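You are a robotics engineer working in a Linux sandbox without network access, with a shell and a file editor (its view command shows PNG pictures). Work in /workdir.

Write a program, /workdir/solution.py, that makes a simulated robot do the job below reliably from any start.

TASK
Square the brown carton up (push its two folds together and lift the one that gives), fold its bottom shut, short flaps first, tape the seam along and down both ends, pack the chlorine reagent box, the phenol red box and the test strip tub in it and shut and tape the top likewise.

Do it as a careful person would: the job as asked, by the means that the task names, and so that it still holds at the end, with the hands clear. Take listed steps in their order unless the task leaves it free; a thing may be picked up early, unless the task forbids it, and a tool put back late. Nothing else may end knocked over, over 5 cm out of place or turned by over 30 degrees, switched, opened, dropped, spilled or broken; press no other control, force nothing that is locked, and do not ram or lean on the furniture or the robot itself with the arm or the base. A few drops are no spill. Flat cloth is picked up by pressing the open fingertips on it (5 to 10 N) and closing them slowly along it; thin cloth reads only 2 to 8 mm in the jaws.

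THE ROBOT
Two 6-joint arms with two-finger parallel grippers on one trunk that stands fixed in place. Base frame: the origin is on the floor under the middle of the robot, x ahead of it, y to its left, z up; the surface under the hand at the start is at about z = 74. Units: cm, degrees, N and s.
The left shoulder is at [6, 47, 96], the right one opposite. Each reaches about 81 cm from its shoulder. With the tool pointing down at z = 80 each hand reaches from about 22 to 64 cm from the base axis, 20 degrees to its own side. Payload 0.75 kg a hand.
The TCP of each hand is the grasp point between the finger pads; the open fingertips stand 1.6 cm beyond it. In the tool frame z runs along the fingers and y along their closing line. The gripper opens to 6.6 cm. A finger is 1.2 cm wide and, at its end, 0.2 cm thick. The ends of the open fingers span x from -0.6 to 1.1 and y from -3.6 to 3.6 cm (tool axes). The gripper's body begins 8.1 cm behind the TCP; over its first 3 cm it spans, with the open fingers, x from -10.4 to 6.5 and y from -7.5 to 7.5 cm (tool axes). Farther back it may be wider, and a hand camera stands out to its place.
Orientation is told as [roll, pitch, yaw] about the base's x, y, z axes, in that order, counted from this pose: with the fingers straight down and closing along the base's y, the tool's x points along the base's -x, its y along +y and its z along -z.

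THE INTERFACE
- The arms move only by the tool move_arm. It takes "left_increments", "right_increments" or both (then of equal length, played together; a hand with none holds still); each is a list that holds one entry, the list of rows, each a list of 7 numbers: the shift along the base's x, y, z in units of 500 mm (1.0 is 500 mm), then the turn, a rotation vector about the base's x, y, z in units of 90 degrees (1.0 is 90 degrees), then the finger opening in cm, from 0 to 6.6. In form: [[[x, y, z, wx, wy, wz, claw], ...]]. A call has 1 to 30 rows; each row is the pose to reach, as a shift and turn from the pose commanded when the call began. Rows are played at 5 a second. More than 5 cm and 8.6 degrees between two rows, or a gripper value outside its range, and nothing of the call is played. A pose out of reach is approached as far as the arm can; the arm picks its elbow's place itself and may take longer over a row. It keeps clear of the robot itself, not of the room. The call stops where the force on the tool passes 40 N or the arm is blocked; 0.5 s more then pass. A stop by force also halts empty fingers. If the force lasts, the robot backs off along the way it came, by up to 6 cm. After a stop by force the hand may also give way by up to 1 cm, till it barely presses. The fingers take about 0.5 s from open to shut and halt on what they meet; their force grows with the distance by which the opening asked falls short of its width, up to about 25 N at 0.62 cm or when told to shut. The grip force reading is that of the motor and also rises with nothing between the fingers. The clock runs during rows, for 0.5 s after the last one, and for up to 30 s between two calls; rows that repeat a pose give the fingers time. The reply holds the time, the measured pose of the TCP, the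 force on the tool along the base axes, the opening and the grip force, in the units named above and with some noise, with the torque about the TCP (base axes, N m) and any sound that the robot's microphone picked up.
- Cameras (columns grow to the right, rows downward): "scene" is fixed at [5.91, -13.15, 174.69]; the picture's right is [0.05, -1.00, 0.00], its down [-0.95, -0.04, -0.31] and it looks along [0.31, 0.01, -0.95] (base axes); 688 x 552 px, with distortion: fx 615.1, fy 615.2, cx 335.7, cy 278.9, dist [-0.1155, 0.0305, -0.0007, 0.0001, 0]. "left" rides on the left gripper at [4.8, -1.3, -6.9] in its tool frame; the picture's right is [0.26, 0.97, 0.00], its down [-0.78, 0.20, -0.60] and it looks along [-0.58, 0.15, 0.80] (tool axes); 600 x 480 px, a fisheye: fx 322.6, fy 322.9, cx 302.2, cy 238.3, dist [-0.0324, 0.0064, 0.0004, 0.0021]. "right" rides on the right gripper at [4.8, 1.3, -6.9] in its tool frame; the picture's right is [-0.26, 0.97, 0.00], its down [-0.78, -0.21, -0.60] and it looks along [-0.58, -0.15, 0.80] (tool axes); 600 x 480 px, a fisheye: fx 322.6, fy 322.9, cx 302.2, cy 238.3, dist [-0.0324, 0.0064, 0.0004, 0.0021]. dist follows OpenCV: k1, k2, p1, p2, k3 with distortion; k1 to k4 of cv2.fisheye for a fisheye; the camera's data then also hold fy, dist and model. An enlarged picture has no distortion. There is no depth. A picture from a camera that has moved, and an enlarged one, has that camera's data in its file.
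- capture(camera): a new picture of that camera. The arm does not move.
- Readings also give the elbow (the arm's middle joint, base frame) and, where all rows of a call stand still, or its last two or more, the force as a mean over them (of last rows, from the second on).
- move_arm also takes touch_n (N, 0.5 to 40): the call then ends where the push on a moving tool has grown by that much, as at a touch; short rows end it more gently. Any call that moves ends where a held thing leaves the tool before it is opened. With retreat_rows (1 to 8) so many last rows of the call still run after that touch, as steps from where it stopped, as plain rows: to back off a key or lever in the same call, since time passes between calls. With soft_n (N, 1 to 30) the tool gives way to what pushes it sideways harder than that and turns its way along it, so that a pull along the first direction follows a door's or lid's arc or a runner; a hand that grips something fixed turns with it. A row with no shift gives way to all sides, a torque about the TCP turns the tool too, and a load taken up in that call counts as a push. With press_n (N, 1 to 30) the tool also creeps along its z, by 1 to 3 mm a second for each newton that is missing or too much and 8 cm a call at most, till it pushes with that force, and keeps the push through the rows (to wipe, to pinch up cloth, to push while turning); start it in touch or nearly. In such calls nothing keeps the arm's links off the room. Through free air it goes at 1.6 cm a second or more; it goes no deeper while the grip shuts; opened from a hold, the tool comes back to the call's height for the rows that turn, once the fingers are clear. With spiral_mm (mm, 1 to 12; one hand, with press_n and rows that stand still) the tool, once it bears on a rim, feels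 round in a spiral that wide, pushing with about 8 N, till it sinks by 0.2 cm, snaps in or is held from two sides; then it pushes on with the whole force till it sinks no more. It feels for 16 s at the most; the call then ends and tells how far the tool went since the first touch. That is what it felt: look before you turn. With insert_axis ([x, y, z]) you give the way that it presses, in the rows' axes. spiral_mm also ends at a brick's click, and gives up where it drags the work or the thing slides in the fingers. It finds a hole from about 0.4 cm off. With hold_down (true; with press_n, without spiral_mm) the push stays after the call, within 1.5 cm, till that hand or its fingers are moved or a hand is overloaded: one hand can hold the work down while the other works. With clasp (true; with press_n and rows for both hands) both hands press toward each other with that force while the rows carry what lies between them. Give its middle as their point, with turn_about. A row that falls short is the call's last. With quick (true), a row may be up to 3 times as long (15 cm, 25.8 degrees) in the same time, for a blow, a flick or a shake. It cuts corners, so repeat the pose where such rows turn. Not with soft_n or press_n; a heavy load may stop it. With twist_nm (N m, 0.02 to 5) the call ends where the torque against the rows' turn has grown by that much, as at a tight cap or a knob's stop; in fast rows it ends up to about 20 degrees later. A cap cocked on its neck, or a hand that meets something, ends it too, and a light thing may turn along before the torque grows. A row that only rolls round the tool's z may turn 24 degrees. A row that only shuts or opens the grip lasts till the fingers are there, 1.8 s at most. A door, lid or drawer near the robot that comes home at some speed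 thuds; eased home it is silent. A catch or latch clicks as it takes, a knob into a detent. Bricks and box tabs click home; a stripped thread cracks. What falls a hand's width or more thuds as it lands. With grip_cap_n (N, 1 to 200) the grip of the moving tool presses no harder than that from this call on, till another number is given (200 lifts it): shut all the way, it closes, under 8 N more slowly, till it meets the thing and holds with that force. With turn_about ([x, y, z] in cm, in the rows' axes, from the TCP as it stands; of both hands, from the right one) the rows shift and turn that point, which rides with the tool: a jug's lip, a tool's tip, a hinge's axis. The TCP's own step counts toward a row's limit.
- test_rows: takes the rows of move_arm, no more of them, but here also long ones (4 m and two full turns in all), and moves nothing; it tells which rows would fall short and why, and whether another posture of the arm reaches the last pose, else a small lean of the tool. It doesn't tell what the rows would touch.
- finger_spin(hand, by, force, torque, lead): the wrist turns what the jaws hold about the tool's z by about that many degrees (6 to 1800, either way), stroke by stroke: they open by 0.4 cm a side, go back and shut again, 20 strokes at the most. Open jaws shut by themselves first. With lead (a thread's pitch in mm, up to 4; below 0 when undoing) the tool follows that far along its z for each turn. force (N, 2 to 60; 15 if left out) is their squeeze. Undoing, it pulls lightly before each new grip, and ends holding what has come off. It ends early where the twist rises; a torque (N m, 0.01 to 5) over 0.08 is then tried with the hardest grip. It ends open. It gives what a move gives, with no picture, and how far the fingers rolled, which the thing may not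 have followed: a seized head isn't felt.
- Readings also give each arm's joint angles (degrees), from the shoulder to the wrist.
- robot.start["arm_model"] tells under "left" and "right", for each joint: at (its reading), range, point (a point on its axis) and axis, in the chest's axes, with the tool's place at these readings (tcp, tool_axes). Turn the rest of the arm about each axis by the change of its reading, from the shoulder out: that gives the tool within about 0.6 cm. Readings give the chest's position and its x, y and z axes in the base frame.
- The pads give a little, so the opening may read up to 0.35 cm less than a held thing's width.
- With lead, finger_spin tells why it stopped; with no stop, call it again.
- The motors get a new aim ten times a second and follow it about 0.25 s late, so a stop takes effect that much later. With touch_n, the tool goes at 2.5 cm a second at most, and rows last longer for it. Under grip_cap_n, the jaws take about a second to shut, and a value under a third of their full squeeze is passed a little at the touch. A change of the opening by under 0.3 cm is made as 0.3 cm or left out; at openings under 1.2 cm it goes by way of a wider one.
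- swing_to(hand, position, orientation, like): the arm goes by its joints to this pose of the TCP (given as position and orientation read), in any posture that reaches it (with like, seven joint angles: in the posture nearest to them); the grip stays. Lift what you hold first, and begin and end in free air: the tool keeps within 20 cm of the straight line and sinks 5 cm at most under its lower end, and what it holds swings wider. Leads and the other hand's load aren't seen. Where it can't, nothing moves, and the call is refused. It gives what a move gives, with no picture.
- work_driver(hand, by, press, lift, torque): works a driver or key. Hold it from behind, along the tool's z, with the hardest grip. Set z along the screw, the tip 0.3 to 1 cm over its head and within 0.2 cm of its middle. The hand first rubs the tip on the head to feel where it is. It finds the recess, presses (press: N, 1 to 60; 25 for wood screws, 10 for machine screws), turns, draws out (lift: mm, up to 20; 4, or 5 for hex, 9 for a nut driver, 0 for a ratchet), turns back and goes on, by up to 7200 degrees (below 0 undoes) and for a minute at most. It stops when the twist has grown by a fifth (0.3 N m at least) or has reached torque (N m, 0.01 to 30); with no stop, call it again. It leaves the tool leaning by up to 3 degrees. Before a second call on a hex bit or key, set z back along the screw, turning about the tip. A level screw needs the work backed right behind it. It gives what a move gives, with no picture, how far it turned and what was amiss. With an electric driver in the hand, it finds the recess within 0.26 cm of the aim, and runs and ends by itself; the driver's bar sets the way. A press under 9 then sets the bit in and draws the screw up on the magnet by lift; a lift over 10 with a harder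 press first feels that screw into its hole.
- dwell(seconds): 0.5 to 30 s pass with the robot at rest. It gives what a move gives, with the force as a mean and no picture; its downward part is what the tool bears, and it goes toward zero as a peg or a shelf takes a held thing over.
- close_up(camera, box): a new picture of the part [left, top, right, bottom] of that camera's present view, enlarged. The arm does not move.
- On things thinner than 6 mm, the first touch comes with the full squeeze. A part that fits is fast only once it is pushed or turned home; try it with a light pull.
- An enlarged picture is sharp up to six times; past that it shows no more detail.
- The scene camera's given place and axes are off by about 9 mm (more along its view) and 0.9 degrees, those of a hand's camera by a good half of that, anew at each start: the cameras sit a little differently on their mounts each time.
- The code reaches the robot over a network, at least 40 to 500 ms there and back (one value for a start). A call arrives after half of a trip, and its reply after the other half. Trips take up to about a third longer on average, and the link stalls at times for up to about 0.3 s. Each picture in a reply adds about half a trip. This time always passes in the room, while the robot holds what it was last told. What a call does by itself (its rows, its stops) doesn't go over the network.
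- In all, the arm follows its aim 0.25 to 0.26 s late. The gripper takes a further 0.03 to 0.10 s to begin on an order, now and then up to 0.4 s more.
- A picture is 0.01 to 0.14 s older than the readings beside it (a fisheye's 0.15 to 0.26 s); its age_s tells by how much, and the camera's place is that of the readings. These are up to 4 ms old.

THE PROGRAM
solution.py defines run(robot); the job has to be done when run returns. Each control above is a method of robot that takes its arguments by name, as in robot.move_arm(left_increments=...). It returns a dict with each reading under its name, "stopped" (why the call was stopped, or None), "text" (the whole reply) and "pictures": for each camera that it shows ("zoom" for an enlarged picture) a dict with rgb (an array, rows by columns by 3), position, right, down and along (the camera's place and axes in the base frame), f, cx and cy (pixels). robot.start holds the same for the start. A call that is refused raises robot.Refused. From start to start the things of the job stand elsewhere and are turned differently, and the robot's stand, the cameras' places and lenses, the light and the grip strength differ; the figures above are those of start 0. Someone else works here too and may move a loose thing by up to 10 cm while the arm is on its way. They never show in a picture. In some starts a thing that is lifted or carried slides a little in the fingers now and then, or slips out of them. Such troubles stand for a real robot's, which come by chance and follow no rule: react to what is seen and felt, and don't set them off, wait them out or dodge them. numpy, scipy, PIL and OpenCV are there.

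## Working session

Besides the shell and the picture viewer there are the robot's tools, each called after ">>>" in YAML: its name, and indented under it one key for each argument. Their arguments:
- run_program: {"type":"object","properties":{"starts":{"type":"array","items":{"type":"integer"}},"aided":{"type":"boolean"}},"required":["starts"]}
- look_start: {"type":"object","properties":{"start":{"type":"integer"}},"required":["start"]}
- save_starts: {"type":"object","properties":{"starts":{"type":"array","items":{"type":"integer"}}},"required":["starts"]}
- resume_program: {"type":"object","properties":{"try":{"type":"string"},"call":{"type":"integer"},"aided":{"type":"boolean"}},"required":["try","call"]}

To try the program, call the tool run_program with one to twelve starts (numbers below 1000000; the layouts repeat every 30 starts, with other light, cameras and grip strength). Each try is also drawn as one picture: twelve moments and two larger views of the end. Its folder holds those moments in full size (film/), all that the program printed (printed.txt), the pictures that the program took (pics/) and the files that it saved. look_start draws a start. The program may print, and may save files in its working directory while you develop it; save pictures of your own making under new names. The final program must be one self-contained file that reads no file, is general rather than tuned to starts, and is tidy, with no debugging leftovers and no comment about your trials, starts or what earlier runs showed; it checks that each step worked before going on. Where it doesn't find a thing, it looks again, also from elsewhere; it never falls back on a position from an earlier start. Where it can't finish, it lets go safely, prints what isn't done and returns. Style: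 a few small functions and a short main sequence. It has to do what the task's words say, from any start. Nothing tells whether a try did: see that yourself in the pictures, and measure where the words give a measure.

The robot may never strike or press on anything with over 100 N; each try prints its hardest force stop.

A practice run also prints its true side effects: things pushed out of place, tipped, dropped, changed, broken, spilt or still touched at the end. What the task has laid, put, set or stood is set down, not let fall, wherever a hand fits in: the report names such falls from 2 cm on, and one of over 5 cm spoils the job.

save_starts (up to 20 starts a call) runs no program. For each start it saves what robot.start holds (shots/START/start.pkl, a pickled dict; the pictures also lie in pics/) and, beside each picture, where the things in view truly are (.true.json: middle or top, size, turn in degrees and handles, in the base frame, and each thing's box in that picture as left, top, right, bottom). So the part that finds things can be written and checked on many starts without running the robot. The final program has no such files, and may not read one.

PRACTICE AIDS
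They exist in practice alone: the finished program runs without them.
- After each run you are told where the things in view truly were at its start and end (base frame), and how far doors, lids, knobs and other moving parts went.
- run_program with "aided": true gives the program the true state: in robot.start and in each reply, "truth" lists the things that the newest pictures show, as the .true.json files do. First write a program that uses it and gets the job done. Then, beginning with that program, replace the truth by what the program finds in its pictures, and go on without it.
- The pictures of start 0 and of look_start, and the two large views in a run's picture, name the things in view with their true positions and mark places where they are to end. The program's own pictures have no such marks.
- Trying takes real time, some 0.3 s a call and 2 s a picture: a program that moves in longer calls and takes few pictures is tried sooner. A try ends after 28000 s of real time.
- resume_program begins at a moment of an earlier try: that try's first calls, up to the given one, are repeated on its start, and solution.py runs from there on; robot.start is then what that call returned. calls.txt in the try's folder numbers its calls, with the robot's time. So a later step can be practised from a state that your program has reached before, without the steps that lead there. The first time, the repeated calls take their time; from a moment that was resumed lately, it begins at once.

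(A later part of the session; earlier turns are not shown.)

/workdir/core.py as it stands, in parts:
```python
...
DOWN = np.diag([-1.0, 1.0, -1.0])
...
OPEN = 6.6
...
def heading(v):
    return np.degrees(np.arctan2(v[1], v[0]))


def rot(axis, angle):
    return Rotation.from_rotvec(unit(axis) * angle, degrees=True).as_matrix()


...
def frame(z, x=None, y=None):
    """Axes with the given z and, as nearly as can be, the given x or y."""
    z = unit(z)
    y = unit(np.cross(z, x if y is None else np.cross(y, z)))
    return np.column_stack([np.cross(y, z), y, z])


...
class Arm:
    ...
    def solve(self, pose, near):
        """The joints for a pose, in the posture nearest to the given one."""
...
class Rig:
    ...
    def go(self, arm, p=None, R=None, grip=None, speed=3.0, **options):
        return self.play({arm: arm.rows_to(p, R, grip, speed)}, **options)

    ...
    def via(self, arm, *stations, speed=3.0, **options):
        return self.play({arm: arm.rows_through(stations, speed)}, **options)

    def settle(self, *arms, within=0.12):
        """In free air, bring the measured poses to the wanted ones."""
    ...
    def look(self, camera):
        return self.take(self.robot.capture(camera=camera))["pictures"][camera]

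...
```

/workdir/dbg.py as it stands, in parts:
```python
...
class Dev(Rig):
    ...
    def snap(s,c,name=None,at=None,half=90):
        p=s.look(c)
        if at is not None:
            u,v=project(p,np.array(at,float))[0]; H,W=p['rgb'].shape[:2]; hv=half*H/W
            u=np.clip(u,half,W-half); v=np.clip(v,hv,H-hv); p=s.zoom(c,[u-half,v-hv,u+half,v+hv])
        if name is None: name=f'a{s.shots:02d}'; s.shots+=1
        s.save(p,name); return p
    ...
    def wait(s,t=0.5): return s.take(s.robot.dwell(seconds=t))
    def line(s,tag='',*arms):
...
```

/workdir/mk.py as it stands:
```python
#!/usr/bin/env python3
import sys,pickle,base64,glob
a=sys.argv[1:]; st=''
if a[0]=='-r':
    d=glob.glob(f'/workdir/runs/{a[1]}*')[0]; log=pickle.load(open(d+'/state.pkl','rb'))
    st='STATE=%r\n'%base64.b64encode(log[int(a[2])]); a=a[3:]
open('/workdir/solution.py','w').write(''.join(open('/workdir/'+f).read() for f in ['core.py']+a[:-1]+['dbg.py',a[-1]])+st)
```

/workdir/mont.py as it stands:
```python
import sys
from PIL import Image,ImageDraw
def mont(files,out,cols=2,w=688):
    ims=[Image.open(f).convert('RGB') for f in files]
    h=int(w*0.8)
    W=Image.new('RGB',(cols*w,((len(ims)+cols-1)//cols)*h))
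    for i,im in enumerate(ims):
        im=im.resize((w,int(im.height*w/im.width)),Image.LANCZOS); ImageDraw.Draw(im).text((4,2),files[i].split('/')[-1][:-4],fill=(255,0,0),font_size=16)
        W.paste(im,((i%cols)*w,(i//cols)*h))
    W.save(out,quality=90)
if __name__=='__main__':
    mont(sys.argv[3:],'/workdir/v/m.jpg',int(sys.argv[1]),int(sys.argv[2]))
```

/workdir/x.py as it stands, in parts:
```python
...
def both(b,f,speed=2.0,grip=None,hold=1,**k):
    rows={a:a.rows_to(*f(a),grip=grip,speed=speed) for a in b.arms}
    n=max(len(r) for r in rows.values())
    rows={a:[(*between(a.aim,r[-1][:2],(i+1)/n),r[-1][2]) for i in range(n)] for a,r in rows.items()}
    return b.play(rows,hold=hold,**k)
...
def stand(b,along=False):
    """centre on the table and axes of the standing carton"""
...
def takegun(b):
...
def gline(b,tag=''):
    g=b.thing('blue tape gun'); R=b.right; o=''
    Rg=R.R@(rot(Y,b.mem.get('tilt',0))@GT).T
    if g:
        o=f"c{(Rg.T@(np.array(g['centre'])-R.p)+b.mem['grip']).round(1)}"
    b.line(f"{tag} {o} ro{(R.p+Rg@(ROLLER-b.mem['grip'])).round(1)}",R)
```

View /workdir/runs/043_start12/film.png

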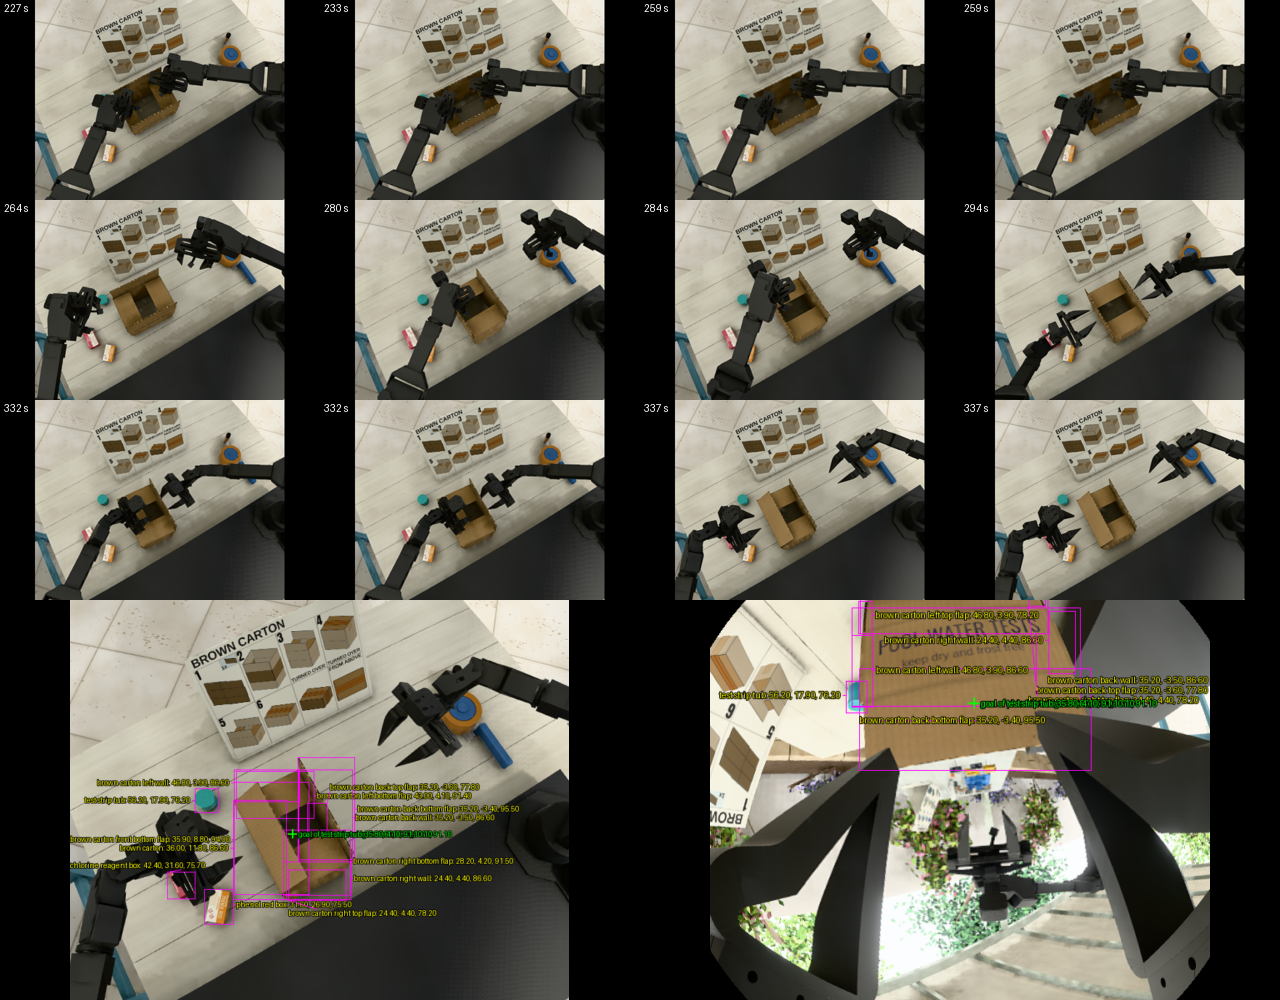

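```bash
cd /workdir; python3 mont.py 3 520 runs/005_start1/gz0.png runs/005_start1/gz1.png runs/005_start1/gz2.png runs/005_start1/gz3.png runs/024_start12/leaf.png runs/022_start12/g3.png; cat runs/022_start12/solution.py | tail -32; cat runs/022_start12/printed.txt | tail -20
```

```text
        o=f"c{(Rg.T@(np.array(g['centre'])-p)+b.mem['grip']).round(1)}"
        if 'handles' in g: o+=f" h{(Rg.T@(np.array(g['handles'][0])-p)+b.mem['grip']).round(1)}"
        o+=f" roller{(p+Rg@(ROLLER-b.mem['grip'])).round(1)}"
    h='right'
    print(' '.join(f"[{b.base+b.r._n-1}] {tag} e{(b.pos(h)-b.cmd[h][0]).round(1)} er{np.degrees(rv(b.ori(h)@b.cmd[h][1].T)).round(0)} F{b.force(h).round(0)} w{b.last['right_grip_width']} {o}".split()))
def takegun(b,gx=-5):
    g=b.thing('blue tape gun'); Rg=rot(Z,g['yaw']); G=np.array(g['centre'])
    b.mem['grip']=np.array([gx,-1.7,-0.9]); b.mem['Rgt']=D; P=G+Rg@b.mem['grip']; b.mem['gunhome']=(P,Rg@D)
    b.go('right',P+Z*12,Rg@D,6.6); b.go('right',P+Z*3,hold=1); b.go('right',P,v=1,hold=2); settle(b,'right',P,1)
    b.cap('right','g0'); gline(b,'at')
    b.go('right',g=0,hold=3); gline(b,'shut')
    b.by('right',Z*15,v=1.5,hold=2); gline(b,'up')
def look(b,P,name):
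    c=b.cap('left'); zoomat(b,'left',c,P,75,name)
def run(robot):
    b=Bot(robot)
    b.by('left',Z*8)
    RL=frame([0.75,-0.35,-0.6],x=[0.5,-0.3,0.8])
    RL=rot(Z,-55)@rot(Y,-15)@D
    b.go('left',[30,-6,83],RL,0)
    look(b,[41,-25,76],'g0')
    b.by('right',Z*4,hold=1); gline(b,'up'); look(b,[41,-25,78],'g1')
    P=np.array([41,-20,78.5])
    b.go('right',*gunpose(b,P+Z*2,gunR(-Y,0)),hold=2); gline(b)
    b.go('right',*gunpose(b,P,gunR(-Y,0)),hold=2); gline(b)
    for k in range(6):
        b.by('right',-Z*0.5,hold=2); gline(b,'down')
    look(b,[41,-20,77],'g2')
    b.by('right',-Y*5,v=1,hold=2); gline(b,'roll'); look(b,[41,-23,77],'g3')
    b.by('right',Z*4,hold=1); gline(b,'up'); look(b,[41,-23,78],'g4')
    b.cap('scene','g5')
STATE=b'gASVpwIAAAAAAAAofZQojARsZWZ0lIwWbnVtcHkuX2NvcmUubXVsdGlhcnJheZSMDF9yZWNvbnN0cnVjdJSTlIwFbnVtcHmUjAduZGFycmF5lJOUSwCFlEMBYpSHlFKUKEsBSwOFlGgFjAVkdHlwZZSTlIwCZjiUiYiHlFKUKEsDjAE8lE5OTkr/////Sv////9LAHSUYolDGAAAAAAAAEJAAAAAAAAA8D9nZmZmZuZSQJR0lGJoBGgHSwCFlGgJh5RSlChLAUsDSwOGlGgOjAJmOJSJiIeUUpQoSwNoEk5OTkr/////Sv////9LAHSUYolDSDBb2aq/Opy8AAAAAAAA8L9hFq0yiIpJPAAAAAAAAPC/MY6MGbg7nzwsCIZMSVE1PC6m4845UDU8oYewT2h0RrwBAAAAAADwv5R0lGKGlIwFcmlnaHSUaARoB0sAhZRoCYeUUpQoSwFLA4WUaBGJQxiamZmZmdlDQIbjr/309ULAYLz+w92tWECUdJRiaARoB0sAhZRoCYeUUpQoSwFLA0sDhpRoHIlDSAAAAAAAAPC/n1LBuc7zQ7wrrKkt+qkkPN9hUuJ8ZD08q0xY6Hq26z8CAAAAAADgPy1WgFNv5jw8AAAAAAAA4D+vTFjoerbrv5R0lGKGlHV9lChoAUdAGmZmZmZmZmghSwB1fZQojARncmlwlGgEaAdLAIWUaAmHlFKUKEsBSwOFlGgciUMYzczMzMzMJ8AzMzMzMzP7v83MzMzMzPS/lHSUYowDUmd0lGgEaAdLAIWUaAmHlFKUKEsBSwNLA4aUaByJQ0gAAAAAAAAAAAAAAAAAAAAAAAAAAAAA8D8AAAAAAAAAAAAAAAAAAPA/AAAAAAAAAAAAAAAAAADwvwAAAAAAAAAAAAAAAAAAAACUdJRidUstdJQu'
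[50] up e[-0.2 -0.3 -0.8] er[ 1. 2. -1.] F[ 2. 0. -10.] w2.17 c[ 0.4 -0.5 -0.5] h[-9. -1.9 -0.1] roller[ 40.1 -27.1 78.2]
[53] e[-0.1 -0.1 -0.3] er[-0. 0. 0.] F[-8. -6. -9.] w2.17 c[ 0. -0.6 0.4] h[-9.4 -2. 0.5] roller[ 40.7 -20.1 80.2]
[54] e[-0.1 -0. -0.2] er[-0. 1. 0.] F[ 3. 3. -0.] w2.17 c[-0. -0.7 0.4] h[-9.4 -2. 0.4] roller[ 40.6 -20.1 78.3]
[55] down e[-0. -0. -0.2] er[-0. 1. 0.] F[ 5. 4. -0.] w2.17 c[ 0.1 -0.6 0.4] h[-9.3 -2. 0.4] roller[ 40.6 -20.1 77.8]
[56] down e[-0. -0. -0.3] er[-0. 1. 0.] F[ 5. 4. -0.] w2.17 c[ 0.1 -0.6 0.4] h[-9.3 -2. 0.4] roller[ 40.6 -20.1 77.2]
[57] down e[-0. 0. -0.2] er[-0. 1. 0.] F[ 4. 4. -1.] w2.17 c[ 0. -0.7 0.4] h[-9.4 -2. 0.5] roller[ 40.7 -20.1 76.8]
[58] down e[-0. -0. -0.3] er[-0. 1. 0.] F[ 4. 3. -1.] w2.17 c[ 0.1 -0.6 0.4] h[-9.4 -2. 0.4] roller[ 40.6 -20.1 76.2]
[59] down e[0. 0. 0.] er[-0. 0. 0.] F[7. 7. 7.] w2.17 c[ 0. -0.7 0.4] h[-9.4 -1.9 0.4] roller[ 40.8 -20. 76. ]
[60] down e[-0. 0.1 0.5] er[ 0. -0. 0.] F[ 7. 6. 11.] w2.17 c[ 0.1 -0.8 0.2] h[-9.4 -2. 0.4] roller[ 41.1 -19.7 76. ]
[63] roll e[-0.1 0.1 0.3] er[0. 0. 0.] F[8. 7. 8.] w2.17 c[ 0.1 -0.9 0.3] h[-9.4 -2. 0.4] roller[ 40.9 -24.9 75.8]
[66] up e[-0.2 -0.1 -0.2] er[-0. 1. 0.] F[-8. -5. -9.] w2.17 c[ 0. -0.9 0.3] h[-9.4 -2. 0.4] roller[ 40.6 -25.2 79.3]
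```

View /workdir/v/m.jpg

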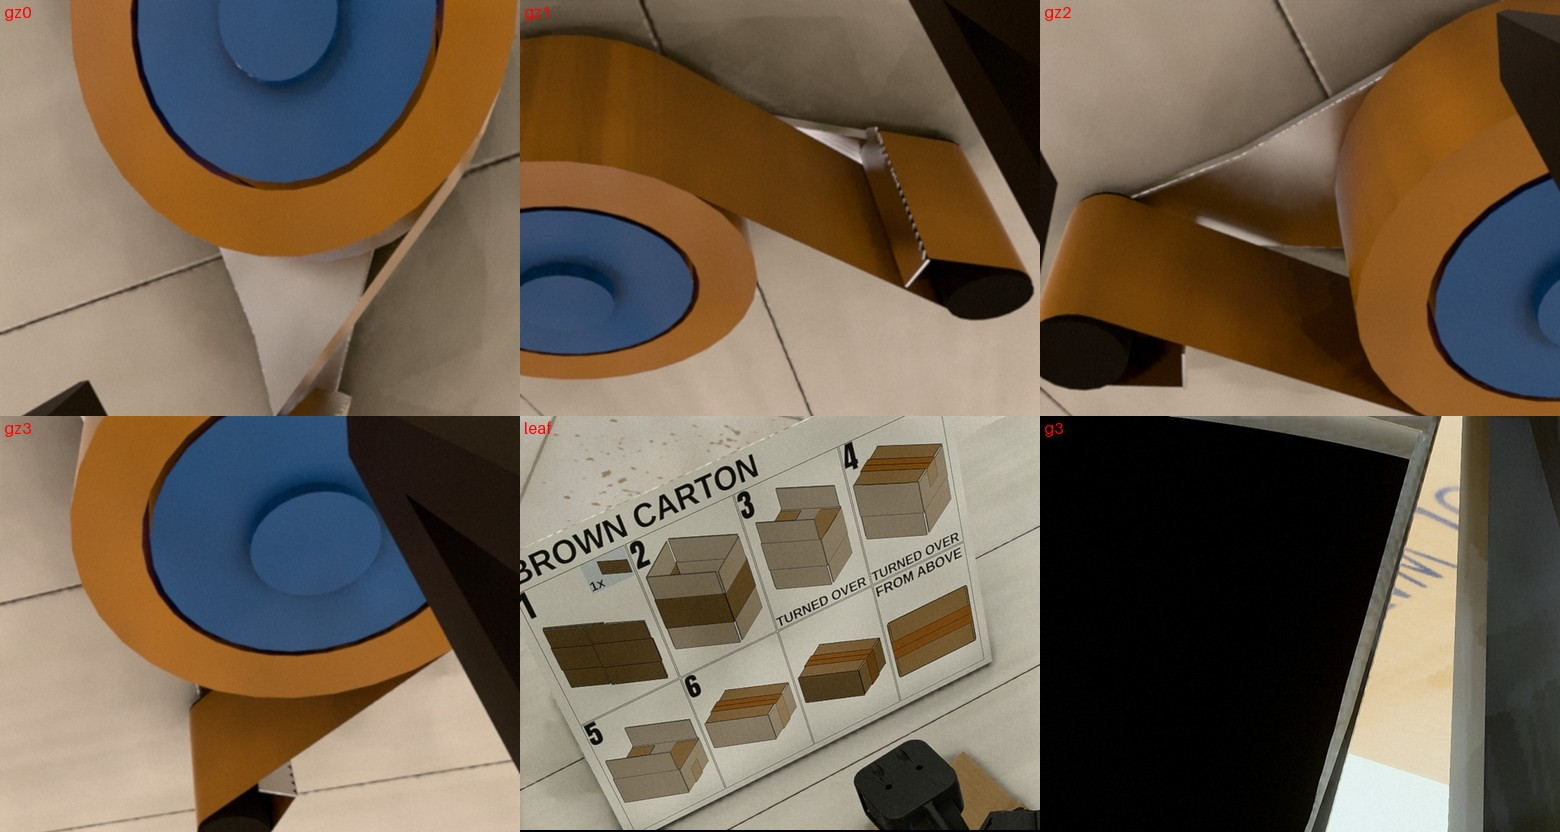

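```bash
cd /workdir; for n in 019 020 021; do echo == $n; sed -n '/^def run/,/^STATE/p' runs/${n}_start12/solution.py | grep -v ^STATE | cut -c1-200; cat runs/${n}_start12/printed.txt | cut -c1-170; done
```

```text
== 019
def run(robot):
    b=Bot(robot)
    b.cap('scene'); C,Rz=cpose(b)
    b.go('right',[42,-55,100],D); b.cap('right')
    print([t for t in b.truth if 'gun' in t['name']])
    takegun(b)
    b.cap('scene','g1'); gline(b,'seen')
    b.go('left',[36,2,80],D,6.6); b.go('left',[36,2,76.8]); feel(b,'left',-Z,0.3,thr=7); line(b,'hold',['left'])
    b.go('right',[35,-45,103])
    p,R=gunpose(b,[43,-20,83],gunR(-X,20)); b.go('right',p+[0,-5,0],R,v=2,w=5); b.go('right',p,R,hold=2); gline(b)
    b.cap('scene','g2'); b.cap('right','g3'); b.cap('left','g4'); gline(b,'seen')
[{'name': 'blue tape gun', 'centre': [39.7, -50.7, 76.9], 'size': [30.7, 12.5, 5.8], 'yaw': 2.0, 'tilt': 0, 'foot_top_z': [74.0, 79.8], 'handles': [[30.5, -52.8, 76.9]]}]
[8] at e[-0.3 0.1 0.7] er[ 1. -0. 0.] F[-1. 0. 4.] w6.59 c[ 0.2 -0.1 -0. ] h[-9.1 -1.8 0. ] roller[ 53.8 -54.2 76.9]
[9] shut e[-0.3 0. 0.7] er[ 1. -0. -0.] F[-1. 1. 3.] w2.28 c[0.2 0.2 0. ] h[-9.2 -1.5 0.1] roller[ 53.7 -54.3 76.8]
[10] up e[-0.8 0.1 -0.4] er[2. 2. 0.] F[ 2. -1. -10.] w2.15 c[-0.2 0.4 -3.5] h[-7.5 -1.6 2.2] roller[ 53.3 -54.2 90.1]
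[11] seen e[-0.8 0.1 -0.4] er[2. 2. 0.] F[ 2. -1. -10.] w2.15 c[-0.2 0.4 -3.5] h[-7.5 -1.6 2.2] roller[ 53.3 -54.2 90.1]
[16] hold L[35.9 2.1 76.7] e[-0.1 0.1 0.8] F[-4. 6. 10.] C[36.0, -4.1, 74.2] y-78.0 t0 w2.0
[19] e[-0.6 -0.2 -0.2] er[-1. 2. -1.] F[-6. -2. -1.] w2.15 c[ 0.2 -0.6 -3.5] h[-7.8 -2.3 1.3] roller[ 41.6 -20.7 82.7]
[22] seen e[-0.6 -0.2 -0.2] er[-1. 2. -1.] F[-6. -2. -1.] w2.15 c[ 0.2 -0.5 -3.5] h[-7.9 -2.3 1.2] roller[ 41.6 -20.7 82.7]
== 020
def run(robot):
    b=Bot(robot)
    b.go('right',[42,-55,100],D); b.cap('right')
    g=b.thing('blue tape gun'); Rg=rot(Z,g['yaw']); G=np.array(g['centre'])
    P=G+Rg@[-10.5,-1.7,-0.5]
    b.go('right',P+Z*12,Rg@D,6.6); b.go('right',P+Z*3,hold=1); b.go('right',P,v=1,hold=2); settle(b,'right',P,1)
    b.go('right',g=0,hold=3); rel(b,'shut')
    for a in [15,30,45,60]:
        c,s=cs(a); b.go('right',P+Rg@[25*(1-c),0,25*s+1],v=1.5,hold=1); rel(b,a)
    b.by('right',Z*10,hold=2); rel(b,'air'); b.cap('right','g0')
    for f in [18,13,9,6]:
        b.go('right',g=0,hold=5,grip_cap_n=f); rel(b,f'cap{f}')
    b.go('right',g=0,hold=5,grip_cap_n=200); rel(b,'full')
    b.cap('right','g1'); b.cap('scene','g2')
[7] shut c [-10.6   1.9  -0.5] h [-1.3  0.2 -0.6] beta 0 w 2.26 29.8 F [0.17 0.01 3.75] tilt 0
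[8] 15 c [-10.3   2.6   2.8] h [-1.5  0.3 -0.1] beta 18 w 2.19 30.1 F [  1.7   0.4 -10.2] tilt 19
[9] 30 c [-9.6  2.4  5.3] h [-1.7  0.1  0.4] beta 32 w 2.17 30.1 F [ 1.7 -1.1 -9.6] tilt 32
[10] 45 c [-7.8  1.9  8.2] h [-1.8  0.   1.1] beta 50 w 2.17 30.2 F [-6.7  0.9 -4.8] tilt 49
[11] 60 c [-5.4  1.6 10.3] h [-1.7  0.   1.7] beta 67 w 2.17 30.0 F [-8.4  0.3 -5.9] tilt 67
[12] air c [-3.   1.5 11.5] h [-1.6 -0.   2.2] beta 81 w 2.17 29.8 F [-2.46  0.32 -8.27] tilt 82
[14] cap18 c [-2.9  1.4 11.5] h [-1.5 -0.1  2.2] beta 82 w 2.19 18.5 F [-2.45  0.17 -8.27] tilt 82
[15] cap13 c [-1.5  1.3 11.9] h [-1.3 -0.1  2.4] beta 89 w 2.19 11.9 F [ 1.97 -0.49 -4.22] tilt 90
[16] cap9 c [-1.5  1.4 11.8] h [-1.3 -0.   2.5] beta 89 w 2.19 9.2 F [ 2.7  -0.51 -3.63] tilt 90
[17] cap6 c [-0.9  1.3 11.9] h [-1.3 -0.   2.5] beta 93 w 2.19 5.7 F [ 3.72 -0.32 -3.07] tilt 93
[18] full c [-0.9  1.3 11.9] h [-1.3 -0.   2.6] beta 93 w 2.17 29.3 F [-3.08  0.64 -7.96] tilt 93
== 021
def run(robot):
    b=Bot(robot)
    b.mem['grip']=np.array([-11.9,-1.7,-1.3]); b.mem['Rgt']=frame(X,y=Y)
    b.cap('scene')
    RL=rot(Z,90)@D
    b.go('left',[36,1,84],RL,6.6); b.go('left',[36,1,76.8]); feel(b,'left',-Z,0.3,thr=8); line(b,'hold',['left'])
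    for a in [0,30,60,30]:
        b.go('right',*gunpose(b,[41,-15,86],gunR(-Y,a)),hold=2); gline(b,f'a{a}')
    P=np.array([41,-15,78.5])
    b.go('right',*gunpose(b,P,gunR(-Y,30)),hold=2); gline(b)
    for k in range(7):
        b.by('right',-Z*0.5,hold=2); gline(b,'down')
    b.cap('right','g0'); b.cap('scene','g1')
    for k in range(6):
        b.by('right',-Y*2,v=1,hold=2); gline(b,'roll')
    b.cap('right','g2'); b.cap('scene','g3'); b.cap('left','g4')
    print([t for t in b.truth if 'carton' not in t['name']])
[25] hold L[36.1 0.9 76.6] e[ 0.1 -0.1 1. ] F[-0. 0. 13.] C[36.1, -4.3, 74.2] y-78.0 t0 w2.0
[26] a0 e[ 0.1 0.2 -0.2] er[0. 1. 0.] F[ -9. -8. -11.] w2.17 c[ 0.1 -0.6 0.2] h[-9.3 -1.9 0.3] roller[ 40.9 -14.7 85.8]
[27] a30 e[ 0.4 -0.2 -0.9] er[-1. 2. -1.] F[11. 3. -1.] w2.17 c[ 0.4 -0.8 -0.2] h[-9.1 -2.1 0.1] roller[ 40.7 -15.6 84.9]
[28] a60 e[-0.2 -0.3 0.2] er[-0. 1. -1.] F[-0. 0. -1.] w2.17 c[ 0.6 -0.6 -1. ] h[-8.8 -1.9 -0.4] roller[ 40.9 -15.5 86. ]
[29] a30 e[-0.1 -0.2 -0.3] er[ 0. 1. -0.] F[-7. -2. -8.] w2.17 c[ 0.4 -0.9 -0.2] h[-9. -2. 0.1] roller[ 40.7 -15.2 85.8]
[30] e[-0.2 -0.3 0.2] er[ 0. 0. -0.] F[-0. -0. -1.] w2.17 c[ 0.4 -0.8 -0.4] h[-9. -2. -0.1] roller[ 40.7 -15.3 78.7]
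[31] down e[-0.2 -0.3 0.3] er[ 0. 0. -0.] F[ 0. -0. -0.] w2.17 c[ 0.4 -0.8 -0.4] h[-9. -2. -0.1] roller[ 40.8 -15.3 78.3]
[32] down e[-0.2 -0.2 0.3] er[ 0. 0. -0.] F[ 1. -0. 1.] w2.17 c[ 0.4 -0.8 -0.4] h[-9. -2. -0.1] roller[ 40.8 -15.1 77.9]
[33] down e[-0.1 -0.1 0.7] er[ 1. -0. -0.] F[ 1. -0. 6.] w2.17 c[ 0.4 -0.8 -0.5] h[-9. -2. -0.1] roller[ 41. -14.7 77.9]
[34] down e[-0. -0.1 1.1] er[ 1. -0. -1.] F[ 1. -1. 8.] w2.17 c[ 0.4 -0.7 -0.5] h[-9. -1.9 -0.1] roller[ 41.3 -14.5 77.8]
[35] down e[0.1 0. 1.3] er[ 2. -1. -1.] F[ 0. -1. 10.] w2.17 c[ 0.4 -0.5 -0.6] h[-9. -1.9 -0.1] roller[ 41.5 -14.3 77.6]
[36] down e[0.1 0.1 1.5] er[ 2. -1. -1.] F[ 1. -1. 12.] w2.17 c[ 0.2 -0.3 -0.6] h[-9. -1.9 -0.1] roller[ 41.6 -14.1 77.4]
[37] down e[ 0. -0.1 1.1] er[ 2. -0. -1.] F[ 1. -1. 7.] w2.28 c[-0. 0.6 -0.7] h[-9.1 -1.7 -0.2] roller[ 41.3 -14.4 76.4]
[40] roll e[0.1 0.5 0.9] er[ 2. -0. -1.] F[6. 3. 6.] w2.28 c[ 0. 0.7 -0.7] h[-9.1 -1.8 -0.2] roller[ 41.3 -15.6 76.3]
[41] roll e[0. 0.5 0.8] er[ 2. -0. -1.] F[6. 3. 6.] w2.3 c[ 0. 0.8 -0.7] h[-9.1 -1.8 -0.2] roller[ 41.3 -17.6 76.3]
[42] roll e[0.1 0.5 0.8] er[ 2. -0. -1.] F[6. 2. 5.] w2.3 c[ 0. 0.8 -0.7] h[-9.1 -1.7 -0.2] roller[ 41.3 -19.6 76.3]
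[43] roll e[0.1 0.5 0.8] er[ 2. -0. -1.] F[7. 2. 5.] w2.3 c[ 0. 0.8 -0.8] h[-9.1 -1.7 -0.3] roller[ 41.3 -21.5 76.3]
[44] roll e[0.2 0.5 0.7] er[ 2. -0. -1.] F[7. 1. 5.] w2.3 c[-0. 0.9 -0.8] h[-9.1 -1.7 -0.2] roller[ 41.4 -23.5 76.2]
[45] roll e[0.1 0.5 0.7] er[ 2. -0. -1.] F[6. 2. 5.] w2.3 c[-0. 0.9 -0.9] h[-9.1 -1.6 -0.3] roller[ 41.3 -25.5 76.2]
[{'name': 'chlorine reagent box', 'centre': [42.6, 20.5, 75.7], 'size': [9.5, 4.8, 3.4], 'yaw': -34.0, 'tilt': 0, 'foot_top_z': [74.0, 77.4]}, {'name': 'phenol red box', 
```

```bash
cd /workdir; cat > e32.py <<'EOF'
def main(b,L,R):
    b.look('scene')
    M,Rz=stand(b,True); w,u,_=Rz.T; print(M,heading(w))
    def pose(a,d,h,dip=35):
        Q=Rz@rot(X,a.side*dip)@frame(-a.side*Y,x=-Z)
        return M+u*a.side*(7.85-d)+Z*(17.7+h)-Q@[0.2,0,1.6],Q
    both(b,lambda a:pose(a,-8,12),speed=3,grip=5)
    for f,g in ((L,R),(R,L)):
        both(b,lambda a:pose(a,-2.5,3.5 if a is f else -1.5),speed=3); b.settle(L,R)
        b.go(g,*pose(g,0.3,-1.5),speed=1)
        for d,h in [(1,3.5),(3,3.5),(4.5,3.4),(5.5,3),(5.5,1.5),(5.2,-0.3)]:
            b.go(f,*pose(f,d,h),speed=1,hold=1); b.line(f'{d},{h}',L,R)
        b.wait(20)
        b.via(f,pose(f,3,4),pose(f,-2.5,5),speed=1.5); b.go(g,*pose(g,-2.5,-1.5)); b.look('scene'); b.line('free')
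        M,Rz=stand(b,True); w,u,_=Rz.T
    both(b,lambda a:pose(a,-8,12),speed=3,grip=OPEN)
    takegun(b); b.snap('scene'); gline(b)
    M,Rz=stand(b,True); w,u,_=Rz.T; print(M,heading(w))
    Q=Rz@rot(Z,180)@DOWN
    print(L.solve((M+Z*20-w*6,Q),L.q),L.solve((M+Z*20-w*6,Rz@DOWN),L.q))
    Q=Rz@DOWN
    b.go(L,M-w*7+Z*28,Q,OPEN); b.settle(L)
    for h in [5,3.5,2,1,0.2,-0.4]:
        b.go(L,M-w*7+Z*(17.9+1.6+h),speed=1,hold=1); b.line(f'{h}',L)
    b.snap('scene'); b.snap('left')
EOF
./mk.py -r 043 176 x.py e32.py
```

```text
(no output)
```

>>> resume_program:
  try: "043_start12"
  call: 176
  aided: true

```text
start 12: the program ran to its end; ended at 408 s after 54 calls; force stops 0; side effects: test carton right bottom is still touched; test gun is still touched; picture: runs/044_start12/film.png
truly, at the start (base frame, cm): brown carton middle [36.0, -4.1, 74.2], turned -78.0 degrees; chlorine reagent box middle [42.6, 20.5, 75.7], turned -34.0 degrees; brown carton inside top [31.6, -5.0, 81.8], turned -78.0 degrees; phenol red box middle [31.6, 26.9, 75.5], turned 141.0 degrees; test strip tub middle [55.7, 16.3, 76.2], turned -112.0 degrees; brown carton left bottom flap middle [26.9, -2.5, 74.8], turned to 0.0 degrees (shut 90.0, open 0.0); brown carton left top flap middle [43.5, 1.1, 74.8], turned to 0.0 degrees (shut 90.0, open 0.0); brown carton front bottom flap middle [27.3, -6.0, 74.2], turned to 0.0 degrees (shut 90.0, open 0.0); brown carton left wall middle [35.2, -0.7, 74.8], turned to 2.0 degrees (shut 90.0, open 0.0); brown carton back bottom flap middle [30.5, -20.6, 75.1], turned to 0.0 degrees (shut 90.0, open 0.0); brown carton back wall middle [39.2, -18.7, 75.1], turned to 178.0 degrees (shut 90.0, open 0.0); brown carton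 front top flap middle [44.7, -2.2, 74.2], turned to 0.0 degrees (shut 90.0, open 0.0); brown carton back top flap middle [47.9, -16.8, 75.1], turned to 0.0 degrees (shut 90.0, open 0.0)
truly, at the end (base frame, cm): brown carton middle [36.2, 6.0, 86.6], turned -178.0 degrees; chlorine reagent box middle [42.4, 31.6, 75.7], turned 0.0 degrees; brown carton inside top [36.5, -1.7, 91.1], turned -178.0 degrees; phenol red box middle [31.6, 26.9, 75.5], turned 141.0 degrees; test strip tub middle [56.2, 17.9, 76.2], turned -106.0 degrees; brown carton right bottom flap middle [28.8, -2.1, 91.2], turned to 91.2 degrees (shut 90.0, open 0.0); brown carton right wall middle [25.0, -2.1, 86.6], turned to 87.4 degrees (shut 90.0, open 0.0); brown carton front bottom flap middle [36.2, 5.9, 95.5], turned to 1.2 degrees (shut 90.0, open 0.0); brown carton back bottom flap middle [36.1, -9.3, 95.5], turned to 1.4 degrees (shut 90.0, open 0.0); brown carton back wall middle [36.1, -9.4, 86.6], turned to 92.6 degrees (shut 90.0, open 0.0); brown carton left bottom flap middle [43.5, -1.2, 91.5], turned to 87.3 degrees (shut 90.0, open 0.0); blue tape gun middle [44.1, -52.6, 96.9], turned -69.0 degrees; brown carton right top flap middle [25.0, -2.1, 78.2], turned to -0.1 degrees (shut 90.0, open 0.0); brown carton front top flap middle [36.2, 6.0, 77.8], turned to -0.0 degrees (shut 90.0, open 0.0); brown carton back top flap middle [36.1, -9.3, 77.8], turned to 1.5 degrees (shut 90.0, open 0.0); brown carton left wall middle [47.3, -1.3, 86.6], turned to 87.4 degrees (shut 90.0, open 0.0)
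truly, parts that move: brown carton left bottom flap turns from 90 (shut) to 0 (open) degrees: 0 at the start, 0 to 146.3 on the way, 87.3 at the end; brown carton left top flap turns from 90 (shut) to 0 (open) degrees: 0 at the start, 0 to 0.5 on the way, 0.5 at the end; brown carton front bottom flap turns from 90 (shut) to 0 (open) degrees: 0 at the start, -0.9 to 2.6 on the way, 1.2 at the end; brown carton left wall turns from 90 (shut) to 0 (open) degrees: 2 at the start, 2 to 90.2 on the way, 87.4 at the end; brown carton back bottom flap turns from 90 (shut) to 0 (open) degrees: 0 at the start, -0.6 to 9.8 on the way, 1.4 at the end; brown carton back wall turns from 90 (shut) to 0 (open) degrees: 178 at the start, 89.8 to 178 on the way, 92.6 at the end; brown carton front top flap turns from 90 (shut) to 0 (open) degrees: 0 at the start, -1.2 to 11.1 on the way, -0 at the end; brown carton back top flap turns from 90 (shut) to 0 (open) degrees: 0 at the start, -3.4 to 10.6 on the way, 1.5 at the end
[1 -19 -4] w5.0 C[37.7, 4.6, 91.0] y-177 t112 W=87 bt=11 fb=2 lb=88 rb=88
[188] 5.2,-0.3 L[39.5 5.3 92.3] e[3.51 2.8 -0.16] F[2 18 7] w5.04 R[39.3 -13.4 90 ] e[2.9 -3.34 -1.3 ] F[1 -20 -2] w5.0 C[38.0, 4.1, 89.4] y-177 t101 W=87 bt=2 fb=1 lb=88 rb=88
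[192] free C[36.2, 10.7, 91.1] y-179 t110 W=88 bt=1 fb=1 lb=87 rb=88
[198] 1,3.5 L[36.6 12.8 91.2] e[0.75 0.61 -0.1 ] F[-5 8 1] w5.04 R[37.4 -5.9 96.1] e[1.42 -1.21 -0.15] F[-4 -12 2] w5.0 C[36.2, 10.7, 86.6] y-179 t87 W=87 bb=6 bt=2 fb=1 lb=87 rb=88
[199] 3,3.5 L[37.2 13.5 91 ] e[1.42 1.38 -0.3 ] F[-2 14 1] w5.04 R[38.5 -4.8 96.2] e[2.58 -2.2 -0.11] F[-4 -19 3] w5.0 C[36.2, 11.3, 86.6] y-179 t84 W=87 bb=8 bt=2 fb=1 lb=87 rb=88
[200] 4.5,3.4 L[37.8 14.1 90.8] e[1.93 1.95 -0.46] F[-1 17 1] w5.04 R[39.7 -4.2 96.1] e[3.74 -3.09 -0.07] F[-4 -23 6] w5.0 C[36.2, 11.8, 86.5] y-179 t83 W=87 bb=10 bt=2 fb=1 ft=2 lb=87 rb=88
[201] 5.5,3 L[38.2 14.6 90.7] e[2.33 2.44 -0.59] F[0 20 2] w5.04 R[40.4 -3.9 95.7] e[4.47 -3.71 -0.05] F[-4 -27 8] w4.98 C[36.2, 12.3, 86.5] y-178 t82 W=87 bb=10 bt=2 fb=1 ft=4 lb=87 rb=88
[202] 5.5,1.5 L[38.4 14.9 90.6] e[2.6 2.77 -0.65] F[-0 22 1] w5.04 R[40.4 -3.9 94.2] e[4.46 -3.75 -0.1 ] F[4 -24 11] w4.98 C[36.1, 12.7, 86.4] y-178 t85 W=87 bb=2 bt=1 fb=1 ft=11 lb=87 rb=88
[203] 5.2,-0.3 L[38.5 15 90.6] e[2.64 2.84 -0.66] F[-0 23 1] w5.04 R[40.7 -4.1 93 ] e[4.8 -3.64 0.52] F[4 -23 14] w4.96 C[36.1, 13.2, 86.6] y-178 t90 W=87 bb=2 bt=1 fb=1 ft=4 lb=87 rb=88
[207] free C[36.2, 7.7, 86.6] y-178 t82 W=87 bb=2 bt=2 fb=1 lb=87 rb=88
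[218] c[-0 -0.4 0.1] ro[43.6 -56.4 82.8] R[42.8 -53.8 108.8] e[0.1 -0.11 -0.25] F[-4 0 -6] w2.17 C[36.2, 6.0, 86.6] y-178 t90 W=87 bb=1 fb=1 lb=87 rb=88
[36.15 -1.7  74.  ] 2.05457288092569
[  63.72   42.17   48.32    0.     89.51 -114.23] [63.72 42.17 48.32  0.   89.51 65.77]
[223] 5 L[29.1 -2 98.8] e[-0.04 -0.08 0.33] F[9 -20 5] C[36.2, 6.0, 86.6] y-178 t90 W=87 bb=1 bt=2 fb=1 lb=87 rb=88
[224] 3.5 L[29.1 -2 97.4] e[-0.03 -0.08 0.35] F[9 -19 4] C[36.2, 6.0, 86.6] y-178 t90 W=87 bb=1 bt=2 fb=1 lb=87 rb=88
[225] 2 L[29.1 -2.1 96 ] e[-0.02 -0.11 0.45] F[10 -20 3] C[36.2, 6.0, 86.6] y-178 t90 W=87 bb=1 bt=2 fb=1 lb=87 rb=88
[226] 1 L[29.1 -2.1 94.9] e[-0.01 -0.14 0.41] F[9 -18 3] C[36.2, 6.0, 86.6] y-178 t90 W=87 bb=1 bt=2 fb=1 lb=87 rb=88
[227] 0.2 L[29.2 -2.1 94.3] e[0.01 -0.14 0.56] F[8 -16 2] C[36.2, 6.0, 86.6] y-178 t90 W=87 bb=1 bt=2 fb=1 lb=87 rb=88
[228] -0.4 L[29.1 -2.1 93.2] e[-0.03 -0.11 0.06] F[2 -4 4] C[36.2, 6.0, 86.6] y-178 t90 W=87 bb=1 bt=2 fb=1 lb=87 rb=91
```

```bash
cd /workdir; head -9 runs/044_start12/printed.txt; grep -n "fb=\|bb=" runs/03[5-7]_start12/printed.txt | cut -c1-220 | tail -32
```

```text
[36.15 -1.35 74.  ] 1.797931856900519
[183] 1,3.5 L[36.8 7.4 96.4] e[0.9 0.71 0.08] F[-6 10 2] w5.04 R[37 -10.6 91.1] e[0.53 -0.55 -0.21] F[-2 -7 2] w5.0 C[36.7, 7.4, 90.6] y-179 t107 W=87 fb=3 lb=88 rb=88
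[184] 3,3.5 L[38.1 6.2 96.6] e[2.14 1.5 0.36] F[-5 16 5] w5.04 R[37.9 -11.5 90.8] e[1.51 -1.42 -0.45] F[1 -10 0] w5.0 C[36.5, 6.4, 91.2] y-177 t110 W=87 bt=1 fb=2 lb=88 rb=88
[185] 4.5,3.4 L[38.8 5.1 96.9] e[2.75 1.91 0.72] F[-6 20 7] w5.02 R[38.5 -12.2 90.5] e[2.05 -2.13 -0.79] F[1 -14 -2] w5.0 C[37.1, 5.5, 91.5] y-177 t112 W=87 bt=2 fb=2 lb=88 rb=88
[186] 5.5,3 L[39.3 4.4 96.9] e[3.27 2.17 1.08] F[-4 22 11] w5.04 R[38.9 -12.8 90.2] e[2.47 -2.76 -1.08] F[0 -18 -3] w5.0 C[37.6, 4.8, 91.5] y-177 t113 W=87 bt=5 fb=2 lb=88 rb=88
[187] 5.5,1.5 L[39.4 4.2 96.3] e[3.34 2.01 2.04] F[-3 21 20] w5.05 R[39.2 -13.2 90.1] e[2.75 -3.08 -1.19] F[1 -19 -4] w5.0 C[37.7, 4.6, 91.0] y-177 t112 W=87 bt=11 fb=2 lb=88 rb=88
[188] 5.2,-0.3 L[39.5 5.3 92.3] e[3.51 2.8 -0.16] F[2 18 7] w5.04 R[39.3 -13.4 90 ] e[2.9 -3.34 -1.3 ] F[1 -20 -2] w5.0 C[38.0, 4.1, 89.4] y-177 t101 W=87 bt=2 fb=1 lb=88 rb=88
[192] free C[36.2, 10.7, 91.1] y-179 t110 W=88 bt=1 fb=1 lb=87 rb=88
[198] 1,3.5 L[36.6 12.8 91.2] e[0.75 0.61 -0.1 ] F[-5 8 1] w5.04 R[37.4 -5.9 96.1] e[1.42 -1.21 -0.15] F[-4 -12 2] w5.0 C[36.2, 10.7, 86.6] y-179 t87 W=87 bb=6 bt=2 fb=1 lb=87 rb=88
runs/035_start12/printed.txt:9:[150] t75 L[41.5 9.8 94.3] e[0.96 1.3 0.12] F[-5 10 6] w0.0 R[41.5 -7.8 95.3] e[1.27 -0.6 1.09] F[-4 -9 4] w0.0 C[33.3, 1.3, 86.6] y-90 t90 W=87 bt=4 fb=-1 lb=62 rb=58
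runs/035_start12/printed.txt:10:[151] t90 L[41.4 9.4 93.4] e[0.82 1.09 0.25] F[0 4 14] w0.0 R[41.2 -7.4 94.3] e[1 -0.43 1.12] F[4 -0 7] w0.0 C[33.1, 1.2, 86.6] y-91 t90 W=87 bt=2 fb=-1 ft=2 lb=83 rb=74
runs/035_start12/printed.txt:11:[152] t105 L[41.1 8.9 92.4] e[0.58 0.57 0.24] F[4 -1 11] w0.0 R[40.9 -7.2 93.3] e[0.72 -0.25 1.2 ] F[1 -1 9] w0.0 C[32.9, 1.1, 86.6] y-91 t90 W=88 fb=-1 ft=4 lb=112 rb=89
runs/035_start12/printed.txt:12:[153] t120 L[40 8.2 90.9] e[-0.53 -0.44 -0.19] F[1 -4 7] w0.0 R[40.8 -7.3 92.4] e[0.57 -0.02 1.24] F[2 0 10] w0.0 C[32.7, 1.1, 86.6] y-91 t90 W=88 fb=-1 ft=5 lb=128 rb=107
runs/035_start12/printed.txt:13:[154] t135 L[39.9 8.6 90.4] e[-0.69 -0.6 0.12] F[8 -11 4] w0.0 R[40.6 -7.4 91.9] e[0.4 0.44 1.71] F[10 10 4] w0.0 C[32.6, 1.1, 86.6] y-91 t90 W=88 bt=-1 fb=-1 ft=6 lb=138 rb=114
runs/035_start12/printed.txt:14:[155] t145 L[39.9 8.8 90.2] e[-0.7 -0.87 0.42] F[8 -12 6] w0.0 R[40.4 -7.7 91.4] e[0.16 0.64 1.61] F[9 11 4] w0.0 C[32.5, 1.1, 86.6] y-91 t90 W=89 bt=-1 fb=-1 ft=6 lb=142 rb=127
runs/035_start12/printed.txt:15:[157] back L[40.3 8.6 93.2] e[-0.27 0.19 -0.64] F[0 -1 -4] w0.0 R[40.5 -6.8 95.6] e[0.24 0.29 1.74] F[-3 -5 -4] w0.0 C[32.6, 2.0, 86.6] y-93 t90 W=87 fb=-1 ft=1 lb=90 rb=68
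runs/035_start12/printed.txt:16:[159] free C[32.6, 2.0, 86.6] y-93 t90 W=87 fb=-1 ft=1 lb=80 rb=68
runs/036_start12/printed.txt:3:[166] L[49.1 3 96.8] e[-1.62 1.11 -1.09] F[10 -7 14] w0.0 R[30.2 0.4 97.8] e[0.24 -0.27 -0.13] F[1 0 3] w0.0 C[35.0, 2.4, 88.8] y-94 t98 W=87 bb=-1 fb=-1 ft=1 lb=80 rb=68
runs/036_start12/printed.txt:4:[168] t0 L[48.6 2.8 96.8] e[-0.1 0.79 -1.06] F[6 -4 1] w0.0 R[32.2 0.6 98.1] e[0.3 -0.06 0.23] F[-4 -8 -1] w0.0 C[34.9, 1.9, 88.4] y-93 t97 W=87 bb=-1 fb=-1 ft=1 lb=80 rb=68
runs/036_start12/printed.txt:5:[169] t20 L[46.7 2.4 96 ] e[-0.23 0.38 -1.71] F[18 -14 1] w0.0 R[34 0.6 98.1] e[0.31 0.07 0.4 ] F[-2 -4 1] w0.0 C[35.8, 2.1, 86.6] y-93 t90 W=87 bb=-1 ft=1 lb=80 rb=68
runs/036_start12/printed.txt:6:[170] t40 L[45.4 2.5 95.6] e[0.03 0.43 -1.29] F[16 -13 2] w0.0 R[35.3 0.6 97.5] e[0.11 0.1 0.6 ] F[-6 -7 0] w0.0 C[36.9, 1.8, 86.6] y-91 t90 W=88 bb=1 fb=2 ft=1 lb=80 rb=68
runs/036_start12/printed.txt:7:[171] t55 L[45 2.9 95.6] e[0.61 0.75 -0.45] F[15 -10 5] w0.0 R[35.8 0.9 96.6] e[-0.37 0.45 0.6 ] F[-8 -8 1] w0.0 C[36.9, 1.8, 86.6] y-90 t90 W=89 bb=4 fb=6 ft=1 lb=80 rb=68
runs/036_start12/printed.txt:8:[172] t70 L[44.9 3.1 95.5] e[1.13 0.91 0.57] F[15 -8 10] w0.0 R[36.1 1.2 95.9] e[-0.78 0.78 1.02] F[-7 -4 6] w0.0 C[37.0, 1.7, 86.6] y-90 t90 W=89 bb=6 fb=9 ft=1 lb=80 rb=68
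runs/036_start12/printed.txt:9:[173] t80 L[44.9 3.1 95.4] e[1.43 0.94 1.35] F[15 -8 13] w0.0 R[36 1.3 95 ] e[-1.19 0.9 0.91] F[-5 1 9] w0.0 C[37.0, 1.7, 86.6] y-89 t90 W=89 bb=6 fb=8 ft=1 lb=80 rb=68
runs/036_start12/printed.txt:10:[174] t90 L[45.2 3.1 95.3] e[1.9 0.88 2.13] F[6 1 26] w0.0 R[36.1 1.2 93.9] e[-1.17 0.83 0.72] F[-4 2 8] w0.0 C[37.4, 1.5, 86.6] y-89 t90 W=90 bb=8 bt=3 fb=7 ft=-1 lb=80 rb=68
runs/036_start12/printed.txt:11:[175] t97 L[45.5 3 95.2] e[2.19 0.83 2.65] F[11 -3 33] w0.0 R[36.4 1 93.4] e[-0.92 0.63 0.81] F[-5 -1 6] w0.0 C[37.9, 1.3, 86.6] y-89 t90 W=91 bb=10 bt=7 fb=4 ft=-2 lb=80 rb=68
runs/036_start12/printed.txt:12:[176] t104 L[45.8 3.1 95.2] e[2.43 0.86 3.16] F[13 -3 36] w0.0 R[36.7 1 93.4] e[-0.53 0.64 1.38] F[-2 2 12] w0.0 C[38.1, 1.3, 86.6] y-89 t90 W=91 bb=10 bt=9 fb=4 ft=-4 lb=80 rb=68
runs/036_start12/printed.txt:13:[178] held C[38.2, 1.3, 86.6] y-89 t90 W=91 bb=11 bt=9 fb=5 ft=-4 lb=80 rb=70
runs/036_start12/printed.txt:14:[179] back L[45.6 2.5 96.8] e[-0.04 0.37 -1.4 ] F[-13 9 -2] w0.0 R[35.2 0.5 98.7] e[0.24 -0.03 0.42] F[1 1 -5] w0.0 C[37.3, 1.2, 86.6] y-89 t90 W=91 bb=1 bt=2 fb=2 ft=-1 lb=80 rb=68
runs/036_start12/printed.txt:15:[182] free C[37.3, 1.2, 86.6] y-89 t90 W=91 bb=1 bt=2 fb=2 ft=-1 lb=80 rb=68
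runs/037_start12/printed.txt:1:[157] d3.8 h-3.5 a133 d3.3 h-2.8 a130 L[39.9 8.5 89.4] e[-0.67 -1.2 0.51] F[-4 1 9] w0.0 R[40.1 -7.5 90.1] e[-0.1 0.82 1.21] F[-7 -6 2] w0.0 C[32.6, 1.1, 86.6] y-91 t90 W=89 fb=-1 ft=5 lb=1
runs/037_start12/printed.txt:2:[158] d3.7 h-3.4 a132 d3.2 h-3.1 a135 L[39.6 8.6 89.5] e[-0.97 -1.8 1.41] F[8 -16 10] w0.0 R[39.7 -7.7 89.8] e[-0.45 1.32 1.69] F[8 14 4] w0.0 C[32.3, 1.2, 86.6] y-92 t90 W=89 bt=-1 fb=-1 f
runs/037_start12/printed.txt:3:[159] d3.7 h-3.4 a133 d3.2 h-3.1 a134 L[39.2 8.6 89.5] e[-1.42 -2.56 1.59] F[8 -21 11] w0.0 R[39.1 -7.6 89.8] e[-1.05 2.16 1.91] F[9 20 2] w0.0 C[31.8, 1.2, 86.6] y-92 t90 W=90 bt=-3 fb=-1 
runs/037_start12/printed.txt:4:[160] d3.7 h-3.4 a132 d3.2 h-3.1 a134 L[38.7 8.6 89.5] e[-1.93 -3.25 1.6 ] F[9 -25 9] w0.0 R[38.5 -7.6 89.8] e[-1.6 2.89 1.91] F[8 24 3] w0.0 C[31.4, 1.2, 86.5] y-92 t89 W=90 bt=-3 fb=-1 ft
runs/037_start12/printed.txt:5:[162] back L[40 8.4 89.2] e[-0.57 -0.29 -0.66] F[-7 7 0] w0.0 R[40.2 -6.7 91 ] e[-0.04 0.54 1.13] F[-8 -8 0] w0.0 C[32.5, 1.5, 86.6] y-92 t90 W=89 bt=2 fb=-1 ft=2 lb=143 rb=127
runs/037_start12/printed.txt:6:[165] free C[32.7, 2.5, 86.6] y-93 t90 W=89 bt=2 fb=-1 ft=1 lb=87 rb=85
```

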